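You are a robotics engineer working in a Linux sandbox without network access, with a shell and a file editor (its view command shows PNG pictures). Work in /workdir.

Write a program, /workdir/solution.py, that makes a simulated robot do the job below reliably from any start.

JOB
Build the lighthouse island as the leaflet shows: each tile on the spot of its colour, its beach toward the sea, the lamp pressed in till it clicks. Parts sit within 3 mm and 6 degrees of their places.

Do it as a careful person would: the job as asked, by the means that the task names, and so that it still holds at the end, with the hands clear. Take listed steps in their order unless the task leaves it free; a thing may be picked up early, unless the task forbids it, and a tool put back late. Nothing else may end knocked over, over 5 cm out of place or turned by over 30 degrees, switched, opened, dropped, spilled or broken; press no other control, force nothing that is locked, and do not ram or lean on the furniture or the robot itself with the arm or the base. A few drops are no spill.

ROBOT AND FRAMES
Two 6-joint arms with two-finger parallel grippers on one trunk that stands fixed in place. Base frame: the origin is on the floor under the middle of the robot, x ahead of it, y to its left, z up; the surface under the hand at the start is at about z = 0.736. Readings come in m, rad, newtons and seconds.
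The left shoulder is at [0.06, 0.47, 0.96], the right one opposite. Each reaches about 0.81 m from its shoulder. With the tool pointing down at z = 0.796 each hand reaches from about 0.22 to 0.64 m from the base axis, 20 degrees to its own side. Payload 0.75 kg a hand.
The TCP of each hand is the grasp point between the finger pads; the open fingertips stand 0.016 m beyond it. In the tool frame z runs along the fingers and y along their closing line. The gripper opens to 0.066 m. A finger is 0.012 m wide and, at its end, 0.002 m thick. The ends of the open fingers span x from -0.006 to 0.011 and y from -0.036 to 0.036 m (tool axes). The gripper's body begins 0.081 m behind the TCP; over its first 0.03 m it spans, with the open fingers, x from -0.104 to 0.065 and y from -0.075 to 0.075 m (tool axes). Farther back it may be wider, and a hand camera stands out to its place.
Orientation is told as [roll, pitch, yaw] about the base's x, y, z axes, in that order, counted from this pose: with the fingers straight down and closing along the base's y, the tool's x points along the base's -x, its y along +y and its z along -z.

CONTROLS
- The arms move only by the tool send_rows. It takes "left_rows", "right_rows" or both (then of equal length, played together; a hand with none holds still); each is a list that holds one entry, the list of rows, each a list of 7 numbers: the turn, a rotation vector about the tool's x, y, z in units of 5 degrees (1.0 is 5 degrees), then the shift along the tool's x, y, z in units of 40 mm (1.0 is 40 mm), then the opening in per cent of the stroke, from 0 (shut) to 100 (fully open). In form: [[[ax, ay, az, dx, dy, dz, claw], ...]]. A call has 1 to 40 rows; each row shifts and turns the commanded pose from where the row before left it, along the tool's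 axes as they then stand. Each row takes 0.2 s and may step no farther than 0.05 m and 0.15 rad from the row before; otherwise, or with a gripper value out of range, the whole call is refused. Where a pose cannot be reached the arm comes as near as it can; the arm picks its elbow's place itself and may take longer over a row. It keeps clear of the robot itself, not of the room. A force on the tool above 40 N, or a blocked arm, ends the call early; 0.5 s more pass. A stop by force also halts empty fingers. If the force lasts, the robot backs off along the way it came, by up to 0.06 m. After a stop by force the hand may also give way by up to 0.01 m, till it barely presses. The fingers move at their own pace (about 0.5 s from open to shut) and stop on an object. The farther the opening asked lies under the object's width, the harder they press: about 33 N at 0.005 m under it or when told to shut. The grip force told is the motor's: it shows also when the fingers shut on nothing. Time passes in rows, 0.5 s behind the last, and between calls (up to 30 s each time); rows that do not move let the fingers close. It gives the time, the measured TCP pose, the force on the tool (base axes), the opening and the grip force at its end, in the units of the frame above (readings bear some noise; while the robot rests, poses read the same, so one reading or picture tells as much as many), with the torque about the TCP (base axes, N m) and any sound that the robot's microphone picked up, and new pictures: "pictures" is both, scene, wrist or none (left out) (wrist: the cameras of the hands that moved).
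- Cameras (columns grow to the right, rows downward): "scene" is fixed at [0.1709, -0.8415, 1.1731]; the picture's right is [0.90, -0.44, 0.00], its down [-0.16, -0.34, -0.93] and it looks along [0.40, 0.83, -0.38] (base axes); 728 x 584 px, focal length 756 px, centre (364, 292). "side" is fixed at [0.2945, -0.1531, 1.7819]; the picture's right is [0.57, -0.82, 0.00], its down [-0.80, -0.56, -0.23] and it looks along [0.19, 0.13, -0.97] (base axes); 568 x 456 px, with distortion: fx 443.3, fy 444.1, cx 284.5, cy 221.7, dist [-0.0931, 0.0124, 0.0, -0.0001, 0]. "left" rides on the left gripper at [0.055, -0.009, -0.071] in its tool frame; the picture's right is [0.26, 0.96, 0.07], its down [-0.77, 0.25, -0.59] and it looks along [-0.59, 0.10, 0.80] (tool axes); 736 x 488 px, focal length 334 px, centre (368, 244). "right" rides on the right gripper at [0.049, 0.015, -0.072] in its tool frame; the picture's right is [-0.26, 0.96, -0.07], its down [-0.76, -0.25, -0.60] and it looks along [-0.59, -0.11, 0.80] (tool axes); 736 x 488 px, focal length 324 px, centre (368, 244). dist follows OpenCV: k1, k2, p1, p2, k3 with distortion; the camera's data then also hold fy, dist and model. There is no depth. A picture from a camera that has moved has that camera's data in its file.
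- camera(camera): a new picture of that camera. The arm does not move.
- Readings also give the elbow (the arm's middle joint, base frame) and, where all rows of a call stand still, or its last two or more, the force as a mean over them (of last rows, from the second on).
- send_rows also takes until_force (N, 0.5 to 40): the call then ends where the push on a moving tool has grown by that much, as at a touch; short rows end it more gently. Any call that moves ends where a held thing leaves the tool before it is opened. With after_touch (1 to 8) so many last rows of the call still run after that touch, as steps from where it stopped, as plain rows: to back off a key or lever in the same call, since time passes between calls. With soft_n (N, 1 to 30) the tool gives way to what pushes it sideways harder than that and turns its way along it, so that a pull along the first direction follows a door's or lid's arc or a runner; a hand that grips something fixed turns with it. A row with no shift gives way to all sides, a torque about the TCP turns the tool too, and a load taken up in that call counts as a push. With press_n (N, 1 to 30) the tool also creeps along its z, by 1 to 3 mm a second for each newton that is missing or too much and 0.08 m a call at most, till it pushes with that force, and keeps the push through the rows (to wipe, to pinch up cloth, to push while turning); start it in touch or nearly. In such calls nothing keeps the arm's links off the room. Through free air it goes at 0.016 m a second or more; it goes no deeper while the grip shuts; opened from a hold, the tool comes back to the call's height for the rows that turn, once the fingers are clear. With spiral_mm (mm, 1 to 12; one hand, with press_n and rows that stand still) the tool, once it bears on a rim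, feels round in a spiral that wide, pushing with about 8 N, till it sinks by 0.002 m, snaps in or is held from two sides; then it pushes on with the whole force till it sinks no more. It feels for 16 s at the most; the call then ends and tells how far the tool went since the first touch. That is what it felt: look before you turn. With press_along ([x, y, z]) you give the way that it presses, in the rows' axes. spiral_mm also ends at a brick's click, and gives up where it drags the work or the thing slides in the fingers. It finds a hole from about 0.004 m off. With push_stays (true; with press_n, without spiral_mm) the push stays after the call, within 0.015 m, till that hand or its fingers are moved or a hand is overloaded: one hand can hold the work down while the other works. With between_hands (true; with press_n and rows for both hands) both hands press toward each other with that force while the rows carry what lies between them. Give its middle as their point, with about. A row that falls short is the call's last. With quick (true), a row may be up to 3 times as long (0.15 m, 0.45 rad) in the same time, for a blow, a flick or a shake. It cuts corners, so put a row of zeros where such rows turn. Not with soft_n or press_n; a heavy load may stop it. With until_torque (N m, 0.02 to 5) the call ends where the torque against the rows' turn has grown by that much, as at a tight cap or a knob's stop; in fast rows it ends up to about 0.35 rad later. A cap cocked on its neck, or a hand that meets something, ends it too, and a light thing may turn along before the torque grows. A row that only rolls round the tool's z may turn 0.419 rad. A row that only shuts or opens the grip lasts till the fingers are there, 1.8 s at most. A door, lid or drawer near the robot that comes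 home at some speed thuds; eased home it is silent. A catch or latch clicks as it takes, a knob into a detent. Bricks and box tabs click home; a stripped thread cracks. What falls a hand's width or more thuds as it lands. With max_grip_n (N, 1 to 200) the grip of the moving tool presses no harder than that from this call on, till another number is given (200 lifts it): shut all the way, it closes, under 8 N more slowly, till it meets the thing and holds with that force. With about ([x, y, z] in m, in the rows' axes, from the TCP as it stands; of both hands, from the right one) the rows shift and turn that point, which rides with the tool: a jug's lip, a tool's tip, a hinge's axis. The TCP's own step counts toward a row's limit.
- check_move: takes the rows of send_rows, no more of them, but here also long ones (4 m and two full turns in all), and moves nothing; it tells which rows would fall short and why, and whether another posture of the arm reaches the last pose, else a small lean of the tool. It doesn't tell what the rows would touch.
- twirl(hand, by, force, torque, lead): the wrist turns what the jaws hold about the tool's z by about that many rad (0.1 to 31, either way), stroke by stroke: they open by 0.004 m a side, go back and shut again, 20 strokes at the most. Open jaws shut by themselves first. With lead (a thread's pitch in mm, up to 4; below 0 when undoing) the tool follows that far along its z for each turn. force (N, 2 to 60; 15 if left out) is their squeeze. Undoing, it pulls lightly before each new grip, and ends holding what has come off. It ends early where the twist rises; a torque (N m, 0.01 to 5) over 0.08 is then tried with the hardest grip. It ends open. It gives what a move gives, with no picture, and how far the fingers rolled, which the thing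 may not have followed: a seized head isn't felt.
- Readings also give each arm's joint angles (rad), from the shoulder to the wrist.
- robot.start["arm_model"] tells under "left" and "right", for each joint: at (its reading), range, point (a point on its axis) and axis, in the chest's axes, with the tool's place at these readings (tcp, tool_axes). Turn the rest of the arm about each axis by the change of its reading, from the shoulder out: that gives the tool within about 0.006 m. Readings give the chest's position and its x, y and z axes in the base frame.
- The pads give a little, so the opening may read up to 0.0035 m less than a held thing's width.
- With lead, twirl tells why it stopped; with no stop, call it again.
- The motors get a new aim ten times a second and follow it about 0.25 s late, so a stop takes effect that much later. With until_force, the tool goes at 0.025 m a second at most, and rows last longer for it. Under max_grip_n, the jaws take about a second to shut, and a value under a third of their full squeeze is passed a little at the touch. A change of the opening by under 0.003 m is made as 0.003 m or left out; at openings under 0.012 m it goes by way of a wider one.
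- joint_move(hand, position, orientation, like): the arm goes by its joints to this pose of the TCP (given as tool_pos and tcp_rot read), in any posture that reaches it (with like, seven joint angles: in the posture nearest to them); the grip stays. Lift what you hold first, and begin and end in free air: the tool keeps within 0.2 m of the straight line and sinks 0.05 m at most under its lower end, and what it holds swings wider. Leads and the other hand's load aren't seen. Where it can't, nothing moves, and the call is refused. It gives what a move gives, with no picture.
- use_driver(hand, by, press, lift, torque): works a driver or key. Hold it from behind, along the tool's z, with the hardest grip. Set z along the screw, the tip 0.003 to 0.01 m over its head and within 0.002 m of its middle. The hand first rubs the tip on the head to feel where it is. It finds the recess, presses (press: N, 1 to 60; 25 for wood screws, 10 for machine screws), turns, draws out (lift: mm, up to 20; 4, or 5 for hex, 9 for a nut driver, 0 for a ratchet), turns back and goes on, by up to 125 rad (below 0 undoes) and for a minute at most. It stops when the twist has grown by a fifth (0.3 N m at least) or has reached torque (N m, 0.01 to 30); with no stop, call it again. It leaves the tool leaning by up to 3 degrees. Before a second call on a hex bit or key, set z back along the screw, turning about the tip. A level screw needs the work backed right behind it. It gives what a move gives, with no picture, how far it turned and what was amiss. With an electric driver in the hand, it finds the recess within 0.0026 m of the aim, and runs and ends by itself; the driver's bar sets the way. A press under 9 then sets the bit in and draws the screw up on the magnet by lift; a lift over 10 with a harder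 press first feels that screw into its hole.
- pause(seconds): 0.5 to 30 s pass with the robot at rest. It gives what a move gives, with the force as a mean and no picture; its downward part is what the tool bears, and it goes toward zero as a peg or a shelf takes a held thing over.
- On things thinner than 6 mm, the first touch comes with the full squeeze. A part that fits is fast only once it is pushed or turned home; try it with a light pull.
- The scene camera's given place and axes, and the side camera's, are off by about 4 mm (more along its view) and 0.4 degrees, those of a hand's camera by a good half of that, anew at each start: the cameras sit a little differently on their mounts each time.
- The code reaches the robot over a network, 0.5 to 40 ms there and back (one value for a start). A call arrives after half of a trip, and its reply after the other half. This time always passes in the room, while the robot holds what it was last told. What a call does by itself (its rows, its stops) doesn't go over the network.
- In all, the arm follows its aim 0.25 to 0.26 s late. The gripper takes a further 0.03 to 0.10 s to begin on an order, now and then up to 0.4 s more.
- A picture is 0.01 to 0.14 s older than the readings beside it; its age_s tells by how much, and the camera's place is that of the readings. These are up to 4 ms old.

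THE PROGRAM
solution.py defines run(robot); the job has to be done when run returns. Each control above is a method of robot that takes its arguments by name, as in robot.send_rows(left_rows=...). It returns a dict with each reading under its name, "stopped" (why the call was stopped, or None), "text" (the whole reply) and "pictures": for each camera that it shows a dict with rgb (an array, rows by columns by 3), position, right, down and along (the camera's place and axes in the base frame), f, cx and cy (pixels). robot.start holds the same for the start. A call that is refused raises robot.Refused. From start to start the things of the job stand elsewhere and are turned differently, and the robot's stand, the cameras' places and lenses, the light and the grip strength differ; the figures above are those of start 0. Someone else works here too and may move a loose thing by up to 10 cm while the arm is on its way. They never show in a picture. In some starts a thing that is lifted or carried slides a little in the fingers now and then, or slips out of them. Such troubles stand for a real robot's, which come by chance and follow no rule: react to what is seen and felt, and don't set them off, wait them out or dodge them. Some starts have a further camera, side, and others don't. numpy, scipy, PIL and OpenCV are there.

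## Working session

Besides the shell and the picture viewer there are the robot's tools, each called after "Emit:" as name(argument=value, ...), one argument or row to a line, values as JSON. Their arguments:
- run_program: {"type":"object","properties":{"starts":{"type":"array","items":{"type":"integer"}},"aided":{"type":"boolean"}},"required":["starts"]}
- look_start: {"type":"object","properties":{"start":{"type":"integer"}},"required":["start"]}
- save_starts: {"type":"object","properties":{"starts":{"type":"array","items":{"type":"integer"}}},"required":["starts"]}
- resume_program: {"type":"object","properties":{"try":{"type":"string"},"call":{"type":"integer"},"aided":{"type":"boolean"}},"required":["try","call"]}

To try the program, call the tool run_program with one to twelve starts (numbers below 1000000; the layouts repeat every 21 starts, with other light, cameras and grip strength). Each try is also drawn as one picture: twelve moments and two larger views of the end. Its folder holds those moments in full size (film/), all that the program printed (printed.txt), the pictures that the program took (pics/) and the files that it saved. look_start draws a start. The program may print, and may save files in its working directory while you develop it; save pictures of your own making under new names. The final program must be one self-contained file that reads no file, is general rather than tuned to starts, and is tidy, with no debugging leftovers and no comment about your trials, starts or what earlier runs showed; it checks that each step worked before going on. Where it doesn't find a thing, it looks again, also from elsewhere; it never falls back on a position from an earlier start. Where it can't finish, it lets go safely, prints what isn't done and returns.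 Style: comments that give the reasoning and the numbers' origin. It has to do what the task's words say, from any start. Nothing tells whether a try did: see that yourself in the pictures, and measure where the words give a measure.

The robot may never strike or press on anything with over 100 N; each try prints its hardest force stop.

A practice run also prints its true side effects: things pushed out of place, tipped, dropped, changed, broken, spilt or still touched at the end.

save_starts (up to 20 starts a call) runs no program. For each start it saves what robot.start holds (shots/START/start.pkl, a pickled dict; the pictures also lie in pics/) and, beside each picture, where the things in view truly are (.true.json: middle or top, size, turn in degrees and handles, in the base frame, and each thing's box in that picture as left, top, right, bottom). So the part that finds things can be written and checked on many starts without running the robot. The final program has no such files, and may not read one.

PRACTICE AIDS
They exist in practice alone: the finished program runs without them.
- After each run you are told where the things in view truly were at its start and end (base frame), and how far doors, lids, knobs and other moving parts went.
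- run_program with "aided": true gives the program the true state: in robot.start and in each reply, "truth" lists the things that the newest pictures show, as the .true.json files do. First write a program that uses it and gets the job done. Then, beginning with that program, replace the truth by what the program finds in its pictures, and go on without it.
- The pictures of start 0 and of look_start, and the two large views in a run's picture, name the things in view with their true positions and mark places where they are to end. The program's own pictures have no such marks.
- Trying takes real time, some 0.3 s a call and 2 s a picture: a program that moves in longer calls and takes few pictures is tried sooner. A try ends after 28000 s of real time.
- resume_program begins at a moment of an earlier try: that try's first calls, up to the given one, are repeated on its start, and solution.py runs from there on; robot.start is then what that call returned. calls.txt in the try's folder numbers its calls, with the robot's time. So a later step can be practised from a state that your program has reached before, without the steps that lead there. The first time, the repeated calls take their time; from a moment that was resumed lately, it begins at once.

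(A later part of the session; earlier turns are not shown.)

View /workdir/tmp/a.png

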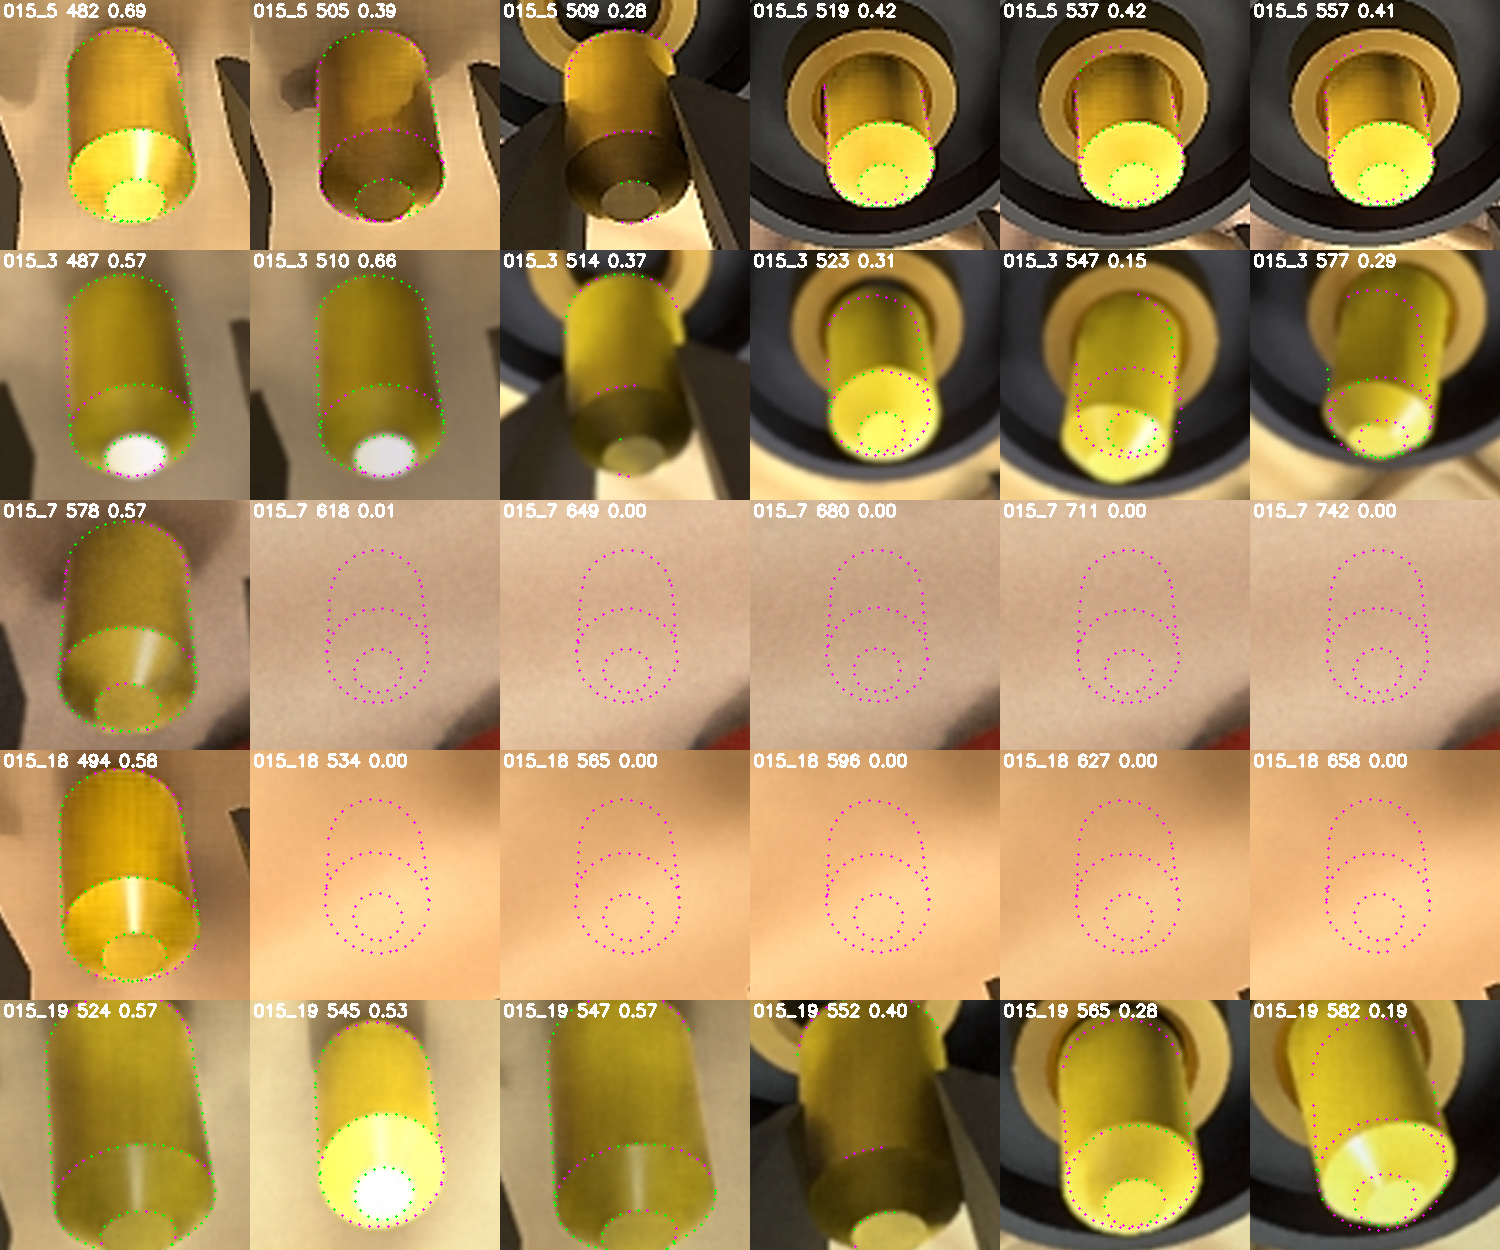

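```bash
cd /workdir && ls && wc -l src/* && cat src/70_job.py
```

```text
ba.py
cr.py
det.py
dist.py
ed.py
eng.py
ev.py
ev2.py
ext.py
fake.py
fin.py
fing.py
fitboard.py
fitfing.py
fitparts.py
flex.py
flex2.py
flex3.py
kin.py
lib.py
maps.py
marg.py
mk.sh
mods.py
ov.py
paints.py
parts0.py
pics
prep.py
rect.py
rf.py
rp.py
runs
shots
sm.py
solution.py
src
src_v1
src_v2
src_v3
start0
t1.py
t10.py
t11.py
t12.py
t13.py
t2.py
t3.py
t4.py
t5.py
t6.py
t7.py
t8.py
t9.py
tmp
tools.py
vis.py
xarm.py
xbase.py
  118 src/10_geometry.py
  182 src/20_models.py
  295 src/30_vision.py
  263 src/40_arm.py
  174 src/50_survey.py
  288 src/60_bench.py
  411 src/70_job.py
   47 src/x1.py
   76 src/x2.py
   19 src/x3.py
   18 src/x4.py
 1891 total
# ----------------------------------------------------------------------------- the job

TRAY_OF = {'left': ('rock', *SHORE, 'beacon', 'cottage'), 'right': TOWER}
HOVER = 0.045  # from this far over a grasp the camera sees the whole part past the fingers
PEEK = 0.012  # from this far over a seat's rim it sees both the held part and the seat
EMPTY = 0.005  # no part is that thin anywhere
LIGHTLY = 4.0  # newtons: enough to move the shoulder, too little to shift a part in the grip


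class Builder:
    """Works with one arm at a time while the other waits out of the way."""

    def __init__(self, robot):
        self.robot = robot
        self.arms = {side: Arm(robot, side) for side in ('right', 'left')}
        self.arm = self.bench = None
        self.held = None  # the pose of the part in the hand, in the tool's frame

    # -- getting about

    @staticmethod
    def parking(arm):
        return frame((0.36, 0.4 * arm.sign, TABLE + 0.28), DOWN)

    def use(self, arm):
        if self.bench and self.arm not in (None, arm):
            self.travel(self.parking(self.arm))
        self.arm = arm

    def travel(self, goal, load=None):
        """Up, across and down, just so high that hand and load pass over everything."""
        arm, relief = self.arm, self.bench.relief(load)
        points = hand_points(arm.opening)
        if load:
            points = np.vstack([points, apply(self.held, self.bench.shapes[load].points[::4])])
        start = arm.tool
        for level in min(start[2, 3], goal[2, 3]) + np.arange(0, 0.3, 5 * MM):
            ends = [raised(pose, max(level - pose[2, 3], 0)) for pose in (start, goal)]
            if all(relief.gap(apply(tool, points) - 0.017 * UP) >= 0.012  # the arm sags under way
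                   for tool in arm.between(*ends, np.linspace(0.03, 0.97, 40))):
                break
        arm.glide(*[end for end, pose in zip(ends, (start, goal)) if end[2, 3] > pose[2, 3]], goal)

    def look_round(self, centre, twist=0.0):
        pictures, relief = [], self.bench.relief()
        for view in views_round(self.arm, centre, twist):
            while relief.gap(apply(view, hand_points(STROKE)) - 0.03 * UP) < 0.016:
                view = raised(view, 0.01)
            self.travel(view)
            self.arm.grip(STROKE)
            pictures.append(self.arm.look())
        return pictures

    # -- finding things

    def sight_board(self):
        """Pictures of the board from seven postures, each with the board's pose in it."""
        arm = self.arm
        for x, y, tilt in ((0.40, 0.12, 8), (0.33, 0.05, 0), (0.42, 0.2, 15)):
            arm.glide(frame((x, y * arm.sign, TABLE + 0.26), leaning(0, tilt * DEG)))
            picture = arm.look()
            board = find_board(picture)
            if board is not None:
                break
        else:
            raise Setback('the board is not to be seen')
        sightings = [(picture, board)]
        for view in telling_views(arm, board[:3, 3] if self.bench is None else self.bench.board[:3, 3]):
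            arm.glide(view)
            picture = arm.look()
            sightings.append((picture, find_board(picture)))
        return [(picture, pose) for picture, pose in sightings if pose is not None]

    def survey(self):
        """The arm in use learns its errors, and finds its tray with the parts."""
        arm, first = self.arm, self.bench is None
        sightings = self.sight_board()
        board = frame(sightings[0][1][:3, 3], rz(yaw_of(sightings[0][1]))) if first else self.bench.board
        seen = [(picture, inv(picture.pose) @ spun(pose, np.pi * (pose[:3, 0] @ board[:3, 0] < 0)))
                for picture, pose in sightings]
        board, scale = calibrate(arm, seen, board, 1.0 if first else self.bench.mm / MM, first)
        pictures = [picture for picture, _ in sightings]
        if first:
            self.bench = Bench(board, scale, read_spots(pictures, board, scale))
        bench, names = self.bench, TRAY_OF[arm.side]
        pictures += self.search(names, np.array([0.52, board[1, 3] + 0.3 * arm.sign, bench.table]))
        bench.trays.append(find_tray(pictures, np.array([bench.loose[name][:3, 3] for name in names]),
                                     (bench.shapes['board'], board)))
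        return True

    def search(self, names, centre):
        """Finds parts round a point, if need be from further sides.  Returns the pictures."""
        pictures, centre = [], np.r_[centre[:2], self.bench.table]
        for twist in (0, 35 * DEG, -35 * DEG):
            pictures += self.look_round(centre, twist)
            names = self.bench.find_parts(pictures[-4:], names, centre)
            if not names:
                return pictures
        raise Setback('not to be seen: ' + ', '.join(KINDS[name].label for name in names))

    def see_island(self, picture, others=()):
        if not self.bench.see_island(picture, others):
            raise Setback('the board is not where it was')

    # -- drawing the board nearer

    def pull_board(self):
        """One pull of at most 0.15 m.  Tells whether the board is near enough."""
        bench = self.bench
        shift = bench.best_pull()
        if norm(shift) < 0.025:
            return True
        shift = shift if norm(shift) < 0.15 else 0.6 * shift
        (cost, grasp), arm = min(((bench.rib_grasp(arm, shift), arm) for arm in self.arms.values()),
                                 key=lambda choice: choice[0][0] + 0.5 * (choice[1] is not self.arm))
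        if cost == np.inf:
            return True
        self.use(arm)
        arm.grip(SPARE + 3 * MM)
        self.travel(raised(bench.board @ grasp, HOVER))
        self.see_island(arm.look())
        arm.glide(bench.board @ grasp, pace=2 * SLOW)
        self.see_island(arm.look())
        self.settle(bench.board @ grasp)
        arm.grip(0)
        arm.glide(frame(shift) @ arm.tool, pace=2 * SLOW)
        bench.board = frame(shift) @ bench.board
        self.let_go(SPARE, HOVER)
        self.see_island(arm.look())
        return False

    # -- handling a part

    def settle(self, goal):
        """Brings the open fingers to within about a millimetre of a pose."""
        self.arm.poise(goal, np.array([4 * MM, 0, 16 * MM]), (-1.5 * MM, 1.5 * MM), 1.3 * MM)

    def let_go(self, opening, rise):
        arm = self.arm
        arm.send([arm.eased()])  # else the arm's tension would fling a finger against the part
        arm.grip(opening)
        self.held = None
        arm.glide(raised(arm.tool, rise), pace=2 * SLOW)

    def choose_arm(self, name):
        """Takes the arm on the part's side, unless the part has strayed.  Returns its plan."""
        own, other = sorted(self.arms.values(), key=lambda arm: name not in TRAY_OF[arm.side])
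        plans = {own: self.bench.plan(own, name)}
        if plans[own].cost > 6:
            plans[other] = self.bench.plan(other, name)
        self.use(min(plans, key=lambda arm: plans[arm].cost))
        if plans[self.arm].cost == np.inf:
            raise Setback('the %s is out of reach' % KINDS[name].label)
        return plans[self.arm]

    def pick(self, name):
        """Grips a loose part.  Returns the plan for it."""
        bench = self.bench
        for _ in range(2):
            plan = self.choose_arm(name)
            arm, expected = self.arm, bench.loose[name]
            arm.grip(plan.width + SPARE)
            self.travel(raised(expected @ plan.grasp, HOVER))
            if bench.see_part(arm.look(), name, slack(4, 1, 0.3, 8)):
                break
            self.search([name], expected[:3, 3])
        else:
            raise Setback('the %s is never where it seemed' % KINDS[name].label)
        arm.glide(bench.loose[name] @ plan.grasp, pace=2 * SLOW)
        bench.see_part(arm.look(), name, slack(1, 0.5, 0.3, 2))  # may fail in the hand's shadow
        self.settle(bench.loose[name] @ plan.grasp)
        arm.grip(0, max_grip_n=15 if name == 'lantern' else 200)  # gently with the glass
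        if not -5 * MM < arm.opening - plan.width < 4 * MM:  # the pads give up to 3.5 mm
            raise Setback('the fingers did not close on the %s' % KINDS[name].label)
        self.held = inv(arm.tool) @ bench.loose[name]
        self.held[1, 3] -= apply(self.held, np.array(KINDS[name].nip) * bench.mm)[1]  # the fingers centre it
        return plan

    def check_hold(self, name):
        if self.arm.opening < EMPTY:
            raise Setback('the %s has slipped out of the fingers' % KINDS[name].label)

    def see_held(self, picture, name):
        """Measures how the part sits; between the pads it can slide and swivel."""
        tool, view = self.arm.tool, copy(picture)
        view.free = np.ones_like(view.free)  # the mask would hide most of a small part
        fingers = Shape(finger_mesh(self.arm.opening + 1.5 * MM)), tool
        axes = np.kron(np.eye(2), tool[:3, [2, 0, 1]])
        turns = [angle * DEG * axis for angle in (-7, 7, -15, 15) for axis in (tool[:3, 1], UP)]
        motion, quality = track(view, [(self.bench.shapes[name], tool @ self.held)],
                                [fingers, *self.bench.all_but(name)], axes @ slack(1.5, 0.5, 1.5, 3) @ axes.T,
                                flat_grid(10 * MM, MM) @ axes[:3, :3].T, turns)
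        if quality > FAINT:  # else the earlier measurement has to do
            self.held = inv(tool) @ motion @ tool @ self.held

    def set_down(self, name, pose):
        """Stands the held part on a level place."""
        arm = self.arm
        self.travel(raised(pose @ inv(self.held), PEEK), name)
        self.see_held(arm.look(), name)
        arm.glide(pose @ inv(self.held), pace=SLOW)
        self.press_home()
        self.bench.loose[name] = frame((arm.tool @ self.held)[:3, 3], pose[:3, :3])
        self.let_go(arm.opening + SPARE, HOVER)

    def press_home(self):
        """Bears down lightly till the held part sinks no more."""
        for _ in range(5):
            before = self.arm.tool[2, 3]
            self.arm.press(self.held[:3, 3], LIGHTLY)
            if before - self.arm.tool[2, 3] < 0.8 * MM:
                return

    def alight(self, goal, point):
        """Lowers a point of the tool exactly onto its place, and 3 mm on if nothing is there."""
        arm = self.arm
        arm.glide(arm.over(goal, point, 3.5 * MM), pace=SLOW)
        arm.poise(goal, point, (MM, 6 * MM), 0.6 * MM)
        arm.sink(point, arm.miss(goal, point)[1] + 3 * MM)

    def line_up(self, name, plan, astray=0.0):
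        """Sets the held part onto the mouth of its seat.  Returns the tool's pose at the seat."""
        arm, bench = self.arm, self.bench
        self.check_hold(name)
        picture = arm.look()
        self.see_held(picture, name)
        self.see_island(picture, [(bench.shapes[name], arm.tool @ self.held)])
        goal = frame(astray) @ spun(bench.seat(name), plan.spin) @ inv(self.held)
        self.alight(raised(goal, KINDS[name].depth * bench.mm), self.held[:3, 3])
        return goal

    def wiggle(self, level):
        """Leans on the part from all sides in turn, as its chamfers are too rough to slide by
        themselves.  Tells whether the tool has sunk to a level."""
        arm, home = self.arm, self.arm.joints
        for i in range(8):
            if arm.tool[2, 3] < level:
                break
            arm.press(self.held[:3, 3], LIGHTLY, min(i, 3.5) * heading(home[0] + (i - 1) * 144 * DEG), home)
        return arm.tool[2, 3] < level

    def insert(self, name, plan):
        """Brings the held part all the way into its seat."""
        arm, depth = self.arm, KINDS[name].depth * self.bench.mm
        for attempt in range(6):
            # Should the pictures mislead, later tries feel round the place that they show.
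            goal = self.line_up(name, plan, (attempt > 1) * 1.3 * MM * heading(attempt * 144 * DEG))
            if self.wiggle(goal[2, 3] + depth - 2.7 * MM):  # the chamfers end 2 mm down
                arm.glide(goal, pace=SLOW)
                self.press_home()
                if self.wiggle(goal[2, 3] + 3 * MM):
                    return
            arm.glide(raised(goal, depth + PEEK), pace=SLOW)
        raise Setback('the %s does not go in' % KINDS[name].label)

    def plumb(self, name):
        """The play of the storeys adds up, so the held top of the tower is drawn over its foot."""
        arm = self.arm
        arm.send([arm.eased()])
        off = self.bench.off_axis(arm.look(), name, arm.tool @ self.held)
        if norm(off) > 1.5 * MM:
            goal = frame(-unit(off) * min(norm(off), 3 * MM)) @ arm.tool  # the play ends about there
            arm.poise(goal, self.held[:3, 3], (-2 * MM, 2 * MM), 0.8 * MM)

    def press_lamp(self, point, hardest):
        """Presses harder and harder, till the click is heard."""
        arm, start = self.arm, self.arm.tool
        arm.clicked = False
        for newtons in range(6, hardest + 1, 3):
            if not arm.clicked:
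                arm.press(point, newtons, home=arm.joints_for(raised(start, arm.tool[2, 3] - start[2, 3])))

    def thumb_lamp(self):
        """Presses on top of the lamp with shut fingers.  It is then free to straighten, and
        can take a little more than the 25 N that a push fit may need."""
        plan = self.choose_arm('lamp')
        arm, bench = self.arm, self.bench
        top = bench.shapes['lamp'].points[:, 2].max() * UP
        touch = raised(plan.grasp, top[2] - KINDS['lamp'].nip[2] * bench.mm)
        self.travel(raised(bench.loose['lamp'] @ touch, 0.02))
        picture = arm.look()
        self.see_island(picture, bench.things(['lamp']))
        if not bench.see_part(picture, 'lamp', slack(2, 1, 0.3, 1), FAINT):
            self.search(['lamp'], bench.board[:3, 3])
            raise Setback('the lamp is not in its socket')
        arm.grip(0)
        goal, tip = bench.loose['lamp'] @ touch, apply(inv(touch), top)
        self.alight(goal, tip)
        self.press_lamp(tip, 30)
        arm.send([arm.eased()])
        arm.glide(raised(arm.tool, 0.02), pace=2 * SLOW)
        arm.grip(plan.width + SPARE)

    def carry(self, name):
        """Brings a part to its seat, or to a stopover.  Tells whether it was the seat."""
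        plan = self.pick(name)
        arm, bench = self.arm, self.bench
        arm.glide(raised(arm.tool, 0.018), pace=2 * SLOW)
        self.check_hold(name)
        if plan.stopover is not None:
            self.set_down(name, spun(plan.stopover, plan.spin))
            return False
        rim = 22 if name == 'lantern' else KINDS[name].depth  # the glass goes over the lamp
        self.travel(raised(spun(bench.seat(name), plan.spin) @ inv(self.held), rim * bench.mm + PEEK), name)
        if name == 'lamp':
            self.line_up(name, plan)
        else:
            self.insert(name, plan)
        if name in ('gallery', 'lantern', 'roof'):
            self.plumb(name)
        # From here on no setback lifts the part again: the lamp would take the gallery along.
        foot, bench.loose[name], self.held = self.held[:3, 3], arm.tool @ self.held, None
        if name == 'lamp':
            self.press_lamp(foot, 18)  # from about 24 N on it slides in the fingers
            bench.loose[name] = spun(bench.seat(name), plan.spin)
        self.let_go(plan.width + 0.8 * SPARE, 0.035)
        return True

    def place(self, name):
        """Works a part toward its seat.  Tells whether it sits there."""
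        bench = self.bench
        if name != 'lamp':
            return self.carry(name) and self.check_seat(name, self.arm.look())
        if norm((bench.loose[name] - bench.seat(name))[:3, 3]) > 8 * MM:
            if not self.carry(name):
                return False
        elif not self.arm.clicked:
            self.thumb_lamp()
        if self.arm.clicked:
            bench.add(name, np.eye(4))
        return self.arm.clicked

    def check_seat(self, name, picture):
        bench = self.bench
        self.see_island(picture, bench.things([name]))
        if not bench.see_part(picture, name, slack(2, 2, 3, 4)):
            raise Setback('the %s is not where it was let go' % KINDS[name].label)
        seat, middle = bench.seat(name), bench.shapes[name].middle * UP
        off = inv(seat) @ bench.loose[name]
        gap, sight = apply(off, middle) - middle, unit(middle - apply(inv(seat), picture.eye))
        gap -= 0.6 * (gap @ sight) * sight  # one picture tells little about distance
        turned = 0 if name == 'lantern' or not KINDS[name].period else wrap(yaw_of(off), KINDS[name].period * DEG)
        if norm(gap) > 2.5 * MM or max(tilt_of(off), abs(turned)) > 5.5 * DEG:
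            return False
        bench.add(name, frame(gap * (0.5, 0.5, 0), rz(yaw_of(off))))
        return True

    # -- the whole

    def recover(self, name=None):
        """Gets the hand empty and clear after a setback, and seeks what has got lost."""
        arm, bench = self.arm, self.bench
        if bench is None:
            return
        arm.send([], rest=3)
        slipped = self.held is not None and arm.opening < EMPTY
        if self.held is not None and not slipped:
            arm.glide(raised(arm.tool, 0.02), pace=2 * SLOW)
            self.set_down(name, bench.resting_place(arm, name, self.held))
        else:
            self.let_go(arm.opening + SPARE, 0.02)
        if slipped:
            self.search([name], arm.tool[:3, 3])
        if bench.board_lost:
            bench.find_island(self.look_round(bench.board[:3, 3]))

    def persist(self, action, *name):
        """Repeats an action till it tells that it is done."""
        shaken = False
        for _ in range(8):
            try:
                if shaken:
                    self.recover(*name)
                if action(*name):
                    return True
                shaken = False
            except (Setback, self.robot.Refused) as trouble:
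                print('setback:', trouble)
                shaken = True
        with suppress(Setback, self.robot.Refused):
            self.recover(*name)
        return False

    def build(self):
        """Goes through the job as far as it can; a later step never precedes an earlier one."""
        for arm in self.arms.values():
            arm.jump(self.parking(arm))
        for arm in self.arms.values():
            self.use(arm)
            if not self.persist(self.survey):
                return
        self.persist(self.pull_board)
        for step in STEPS:
            for _ in step:
                # The easiest first: that makes room in the tray for those that need a stopover.
                name = min((name for name in step if name not in self.bench.built),
                           key=lambda name: len(step) > 1 and self.bench.plan(self.arms['left'], name, False).cost)
                if not self.persist(self.place, name):
                    return


def run(robot):
    builder = Builder(robot)
    try:
        builder.build()
        builder.use(None)
    except (Setback, robot.Refused) as trouble:
        print('stopped:', trouble)
    built = builder.bench.built if builder.bench else ()
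    missing = [KINDS[name].label for step in STEPS for name in step if name not in built]
    print('Not in place: ' + ', '.join(missing) if missing else 'The island is built.')
```

```bash
cd /workdir && cat src/10_geometry.py src/20_models.py
```

```text
"""Builds the lighthouse island of the leaflet with two soft arms.

The arms' readings are degrees off and their joints stick, while the parts fit to a
millimetre.  So every part has a small 3-D model that is laid over the edges in the hand
cameras' pictures, and a held part and its seat are measured in one and the same picture.

1. Each arm learns its own errors by looking at the board, and finds the parts in its tray.
2. The board is drawn nearer, to where both hands can work on it from above.
3. The parts are set in the leaflet's order, and each is checked before the next is fetched.

Lengths are in metres and angles in radians, except in the models (mm and degrees).
"""
from collections import namedtuple
from contextlib import suppress
from copy import copy
from functools import cached_property
from itertools import product

import cv2
import numpy as np
from numpy.linalg import inv, norm
from scipy.optimize import least_squares, linear_sum_assignment
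from scipy.spatial.transform import Rotation

MM = 0.001
DEG = np.pi / 180
UP = np.array([0.0, 0.0, 1.0])
DOWN = np.diag([-1.0, 1.0, -1.0])  # the tool's axes at roll = pitch = yaw = 0


class Setback(Exception):
    """A step did not work out; it may be tried again after a new look."""


# ---------------------------------------------------------------------------- geometry

def rx(a):
    c, s = np.cos(a), np.sin(a)
    return np.array([[1, 0, 0], [0, c, -s], [0, s, c]])


def ry(a):
    c, s = np.cos(a), np.sin(a)
    return np.array([[c, 0, s], [0, 1, 0], [-s, 0, c]])


def rz(a):
    c, s = np.cos(a), np.sin(a)
    return np.array([[c, -s, 0], [s, c, 0], [0, 0, 1]])


def turn(vector):
    return Rotation.from_rotvec(vector).as_matrix()


def frame(at=(0, 0, 0), axes=None):
    """A pose as a 4 x 4 matrix."""
    pose = np.eye(4)
    pose[:3, 3] = at
    if axes is not None:
        pose[:3, :3] = axes
    return pose


def about(pivot, axes, shift=0.0):
    """The motion that turns about a point and then shifts."""
    return frame(pivot - axes @ pivot + shift, axes)


def raised(pose, height):
    return frame(UP * height) @ pose


def spun(pose, angle):
    """The pose turned about its own z axis."""
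    return pose @ frame(axes=rz(angle))


def apply(pose, points):
    return points @ pose[:3, :3].T + pose[:3, 3]


def unit(vectors):
    return vectors / (norm(vectors, axis=-1, keepdims=True) + 1e-12)


def heading(angle):
    return np.array([np.cos(angle), np.sin(angle), 0.0])


def bearing(vector):
    return np.arctan2(vector[1], vector[0])


def wrap(angle, period=2 * np.pi):
    return (angle + period / 2) % period - period / 2


def yaw_of(pose):
    return np.arctan2(pose[1, 0] - pose[0, 1], pose[0, 0] + pose[1, 1])


def tilt_of(pose):
    return np.arccos(np.clip(pose[2, 2], -1, 1))


def shortest_turn(a, b):
    """The rotation vector that brings the direction a onto the direction b."""
    axis = np.cross(a, b)
    return unit(axis) * np.arctan2(norm(axis), a @ b)


def flat_grid(reach, step):
    """Level offsets that fill a square."""
    line = step * np.arange(-round(reach / step), round(reach / step) + 1)
    return np.stack(np.meshgrid(line, line, [0.0]), -1).reshape(-1, 3)


# ------------------------------------------------------------------------------ models
# A mesh is a list of (convex polygon, paint).  The sizes are those of the kit at its nominal
# scale, measured in close-up pictures; the scale of the kit at hand is measured anew.

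PAINT = {  # RGB of a face that looks up; mostly just the step from one paint to the next counts
    'wood': (213, 179, 127), 'sea': (87, 143, 175), 'rib': (190, 212, 217),
    'white': (240, 236, 226), 'rock': (94, 93, 95), 'forest': (101, 157, 89),
    'crag': (170, 171, 171), 'heath': (164, 123, 177), 'garden': (230, 160, 90),
    'harbour': (164, 123, 91), 'field': (235, 220, 105), 'sand': (239, 238, 222),
    'stone': (194, 186, 172), 'hay': (225, 184, 75), 'pine': (68, 105, 75),
    'slate': (135, 138, 144), 'red': (218, 84, 72), 'beacon': (85, 200, 120),
    'black': (80, 77, 75), 'brass': (205, 175, 100), 'lamp': (255, 225, 70),
    'glow': (255, 240, 90), 'frost': (169, 158, 132), 'glass': (169, 158, 132),
    'finger': (50, 48, 45)}
SIDE_LIGHT = np.array([0.62, 0.57, 0.52])  # upright faces get less light, tinted by the table
SHORE = ('forest', 'crag', 'heath', 'garden', 'harbour', 'field')
TOWER = ('wide', 'red', 'slim', 'gallery', 'lamp', 'lantern', 'roof')
SEA_HALF, SEA_TOP, RIB_TOP, PITCH = (110, 105), 12.0, 18.9, 56.35
CELL_ANGLES = np.arange(30, 360, 60) * DEG
TILE_TOP = 14.0
INLAND = 4.0  # what stands on a shore tile is set back from the beach, which faces its -y
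# Cross-sections of a finger in the tool's frame: z, the span in x, and in y from the pad on.
FINGER = np.array([(-55, -20, 24, 3.5, 30), (-38, -14, 21, 3, 29), (-22, -8.9, 16.6, 0, 17.1),
                   (15.8, -1.3, 8.8, 0, 1.3)])


def lathe(profile, paint, sides=32, at=(0, 0)):
    """A profile of (radius, height), listed upward on the outside, turned round the z axis."""
    a = np.arange(sides + 1) * 2 * np.pi / sides
    swell = 1 if sides < 16 else 1 + (np.pi / sides) ** 2 / 3  # keeps a circle's mean radius
    rings = [np.c_[at[0] + swell * r * np.cos(a), at[1] + swell * r * np.sin(a), z + 0 * a]
             for r, z in profile]
    mesh = []
    for (r0, _), (r1, _), low, high in zip(profile, profile[1:], rings, rings[1:]):
        for i in range(sides):
            corners = np.array([low[i], low[i + 1], high[i + 1], high[i]])
            mesh.append((corners[[True, r0 > 0, r1 > 0, True]], paint))
    return mesh


def loft(rings, paint, caps=True):
    """A skin over rings of corners."""
    rings = np.array(rings, float)
    faces = [np.array([low[i - 1], low[i], high[i], high[i - 1]])
             for low, high in zip(rings, rings[1:]) for i in range(len(low))]
    return [(face, paint) for face in faces + ([rings[0][::-1], rings[-1]] if caps else [])]


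def block(x, y, bottom, top, paint, at_y=0.0):
    return loft([[(-x, at_y - y, z), (x, at_y - y, z), (x, at_y + y, z), (-x, at_y + y, z)]
                 for z in (bottom, top)], paint)


def copies(mesh, angles, at_y=0.0):
    return [(face @ rz(a * DEG).T + (0, at_y, 0), paint) for a in angles for face, paint in mesh]


def board_mesh(spots):
    """The sea with its honeycomb of ribs; spots names the paints in the six outer cells."""
    corner, rib = 1 / np.cos(30 * DEG), 1.4
    outer, inner = corner * PITCH / 2, corner * (PITCH / 2 - rib)
    mesh = block(*SEA_HALF, 0, SEA_TOP, 'sea')
    for paint, at in zip(['rock', *spots], [(0, 0)] + [PITCH * heading(a) for a in CELL_ANGLES]):
        mesh += lathe([(13.1, SEA_TOP + 0.1), (0, SEA_TOP + 0.1)], paint, 24, at)
        mesh += lathe([(15.15, SEA_TOP + 0.05), (0, SEA_TOP + 0.05)], 'white', 24, at)
        mesh += lathe([(outer, RIB_TOP), (inner, RIB_TOP), (inner, SEA_TOP)], 'rib', 6, at)
    coast = [(PITCH * heading(a) + outer * heading(a + b * DEG), rib * corner * heading(a + c * DEG))
             for a in CELL_ANGLES for b, c in ((-90, -30), (-30, -30), (30, 30))]
    return mesh + loft([[point + far * out + z * UP for point, out in coast]
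                        for far, z in ((1, SEA_TOP), (1, RIB_TOP), (0, RIB_TOP))], 'rib', False)


def slab(paint, bevel=0.0):
    edge = [(30 - bevel, 0), (30, bevel), (30, TILE_TOP - bevel), (30 - 1.15 * bevel, TILE_TOP)]
    return lathe([(0, 0), *(edge if bevel else edge[1:3]), (0, TILE_TOP)], paint, 6)


def shore_tile(paint, *features):
    wave = [(21.2 * t, 1.15 * np.sin(2 * np.pi * t) - 12.5) for t in np.linspace(1, -1, 17)]
    beach = np.array([(x, y, TILE_TOP + 0.3) for x, y in [(-14.45, -25), (14.45, -25), *wave]])
    return sum(features, slab(paint, 0.8) + [(beach, 'sand')])


def inland(profile, paint, sides=24):
    return lathe(profile, paint, sides, (0, INLAND))


def peg(radius, foot):
    return lathe([(radius, foot), (radius, foot + 8), (radius - 1.5, foot + 9.5), (0, foot + 9.5)],
                 'stone')


def storey(paint, below, above, height, peg_radius):
    wall = lathe([(0, 0), (below, 0), (above, height), (peg_radius, height)], paint)
    return wall + peg(peg_radius, height)


def lantern_mesh():
    return (lathe([(15.4, 0), (15.4, 32)], 'glass') + lathe([(15.4, 32), (12.4, 32)], 'frost')
            + copies(block(0.6, 0.1, 0.5, 31.5, 'black', 15.5), range(30, 360, 60)))


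def finger_rings(opening, spare=0.0):
    """The corners of both fingers' cross-sections, in the tool's frame."""
    rings = np.array([[(x, y + opening / MM / 2, z + 0.6 * spare) for x, y in (
        (least - spare, inner - 0.6 * spare), (most + spare, inner - 0.6 * spare),
        (most + spare, outer + spare), (least - spare, outer + spare))]
        for z, least, most, inner, outer in FINGER])
    return rings, rings[:, ::-1] * [1, -1, 1]


def finger_mesh(opening):
    return [face for rings in finger_rings(opening) for face in loft(rings, 'finger')]


def round_grip(width, step=10, first=0):
    return {azimuth: width for azimuth in range(first, 360, step)}


def box_grip(along_x, along_y):
    return {0: along_y, 90: along_x, 180: along_y, 270: along_x}


# period: the turn after which the part looks the same (0: round).
# nip: where the fingertips end on it.  widths: its width between the fingers, by the way in
# which the hand faces.  base, seat: what it goes on, and where.  depth: how far it slides in.
Kind = namedtuple('Kind', 'label mesh period nip widths base seat depth')


def shore_kind(name, nip, widths, *features):
    return Kind(name + ' tile', shore_tile(name, *features), 360, (0, INLAND, nip), widths,
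                'board', None, RIB_TOP - SEA_TOP)


KINDS = {
    'rock': Kind('rock tile', slab('rock', 0.8) + peg(16, TILE_TOP), 60, (0, 0, 15.5),
                 round_grip(32), 'board', (0, 0, SEA_TOP), RIB_TOP - SEA_TOP),
    'forest': shore_kind('forest', 18, round_grip(21.3, 30, 15), inland(
        [(4, 14), (4, 18), (10.7, 18), (10.7, 28), (6.3, 34), (9, 34), (3.7, 42), (6, 42), (0, 52.4)],
        'pine', 12)),
    'crag': shore_kind('crag', 28.5, round_grip(19, 60),
                       inland([(11, 14), (11, 39.6), (0, 39.6)], 'slate', 6),
                       lathe([(5, 14), (5, 26.5), (0, 26.5)], 'slate', 6, (-13, 7)),
                       lathe([(5, 14), (5, 21.5), (0, 21.5)], 'slate', 6, (13, 7))),
    'heath': shore_kind('heath', 19, round_grip(22), inland([(11, 14), (11, 34), (7, 34)], 'stone'),
                        inland([(7, 34), (0, 20)], 'black'),
                        copies(block(2.4, 1.8, 34, 39, 'stone', 8.8), (-90, -18, 54, 126), INLAND)),
    'garden': shore_kind('garden', 16, box_grip(20, 12), block(9.9, 5.8, 14, 24.8, 'stone', INLAND)),
    'harbour': shore_kind('harbour', 16.5, round_grip(20),
                          inland([(10, 14), (10, 27), (5.6, 27), (4.4, 25.8)], 'stone'),
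                          inland([(4.4, 25.8), (0, 15)], 'black')),
    'field': shore_kind('field', 17, round_grip(21), inland(
        [(10.5, 14), (10.5, 28), (7.3, 34.3), (4.2, 37.2), (0, 39)], 'hay')),
    'beacon': Kind('beacon', lathe([(0, 0), (4, 0), (4, 13)], 'black', 16)
                   + lathe([(4, 13), (7, 13), (7, 30), (1, 40), (0, 40)], 'beacon', 16),
                   0, (0, 0, 17.5), round_grip(14), 'harbour', (0, INLAND, TILE_TOP), 13),
    'cottage': Kind('cottage', block(13.9, 10.2, 0, 22, 'white') + loft(
        [[(x, -10.5, 22), (x, 10.5, 22), (x, 0, 32)] for x in (-14.5, 14.5)], 'red'),
                    180, (0, 0, 9), box_grip(28, 20), 'garden', (0, INLAND, TILE_TOP), 11),
    'wide': Kind('wide storey', storey('white', 23, 20.5, 45, 14), 0, (0, 0, 24), round_grip(44),
                 'rock', (0, 0, TILE_TOP), 9.5),
    'red': Kind('red storey', storey('red', 20.5, 18, 42, 12), 0, (0, 0, 22), round_grip(39),
                'wide', (0, 0, 45), 9.5),
    'slim': Kind('slim storey', storey('white', 18, 16, 38, 10), 0, (0, 0, 20), round_grip(34),
                 'red', (0, 0, 42), 9.5),
    'gallery': Kind('gallery', lathe(
        [(0, 0), (16, 0), (16, 11), (25, 11), (25, 23), (22, 23), (22, 15), (0, 15)], 'black')
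                    + lathe([(11.2, 15), (11.2, 22), (8, 22), (6.8, 20.8), (6.8, 15)], 'brass'),
                    0, (0, 0, 10), round_grip(50), 'slim', (0, 0, 38), 9.5),
    'lamp': Kind('lamp', lathe([(0, 0), (4.5, 0), (6.5, 2.6), (6.5, 20.4)], 'lamp', 20)
                 + lathe([(6.5, 20.4), (3, 24), (0, 24)], 'glow', 20),
                 0, (0, 0, 12.5), round_grip(13), 'gallery', (0, 0, 13.6), 8.4),
    'lantern': Kind('lantern glass', lantern_mesh(), 60, (0, 0, 15), round_grip(31),
                    'gallery', (0, 0, 15), 7),
    'roof': Kind('roof', lathe([(0, 0), (11, 0), (11, 7), (19, 7), (19, 15), (2.4, 29.6)], 'red')
                 + lathe([(2.4, 29.6), (2.4, 33), (1, 35), (0, 35)], 'black', 16),
                 0, (0, 0, 5), round_grip(38), 'lantern', (0, 0, 25), 7)}

# The leaflet's steps 2 to 11; within a step the order is free.
STEPS = (('rock',), SHORE, ('beacon', 'cottage'), *((name,) for name in TOWER))
```

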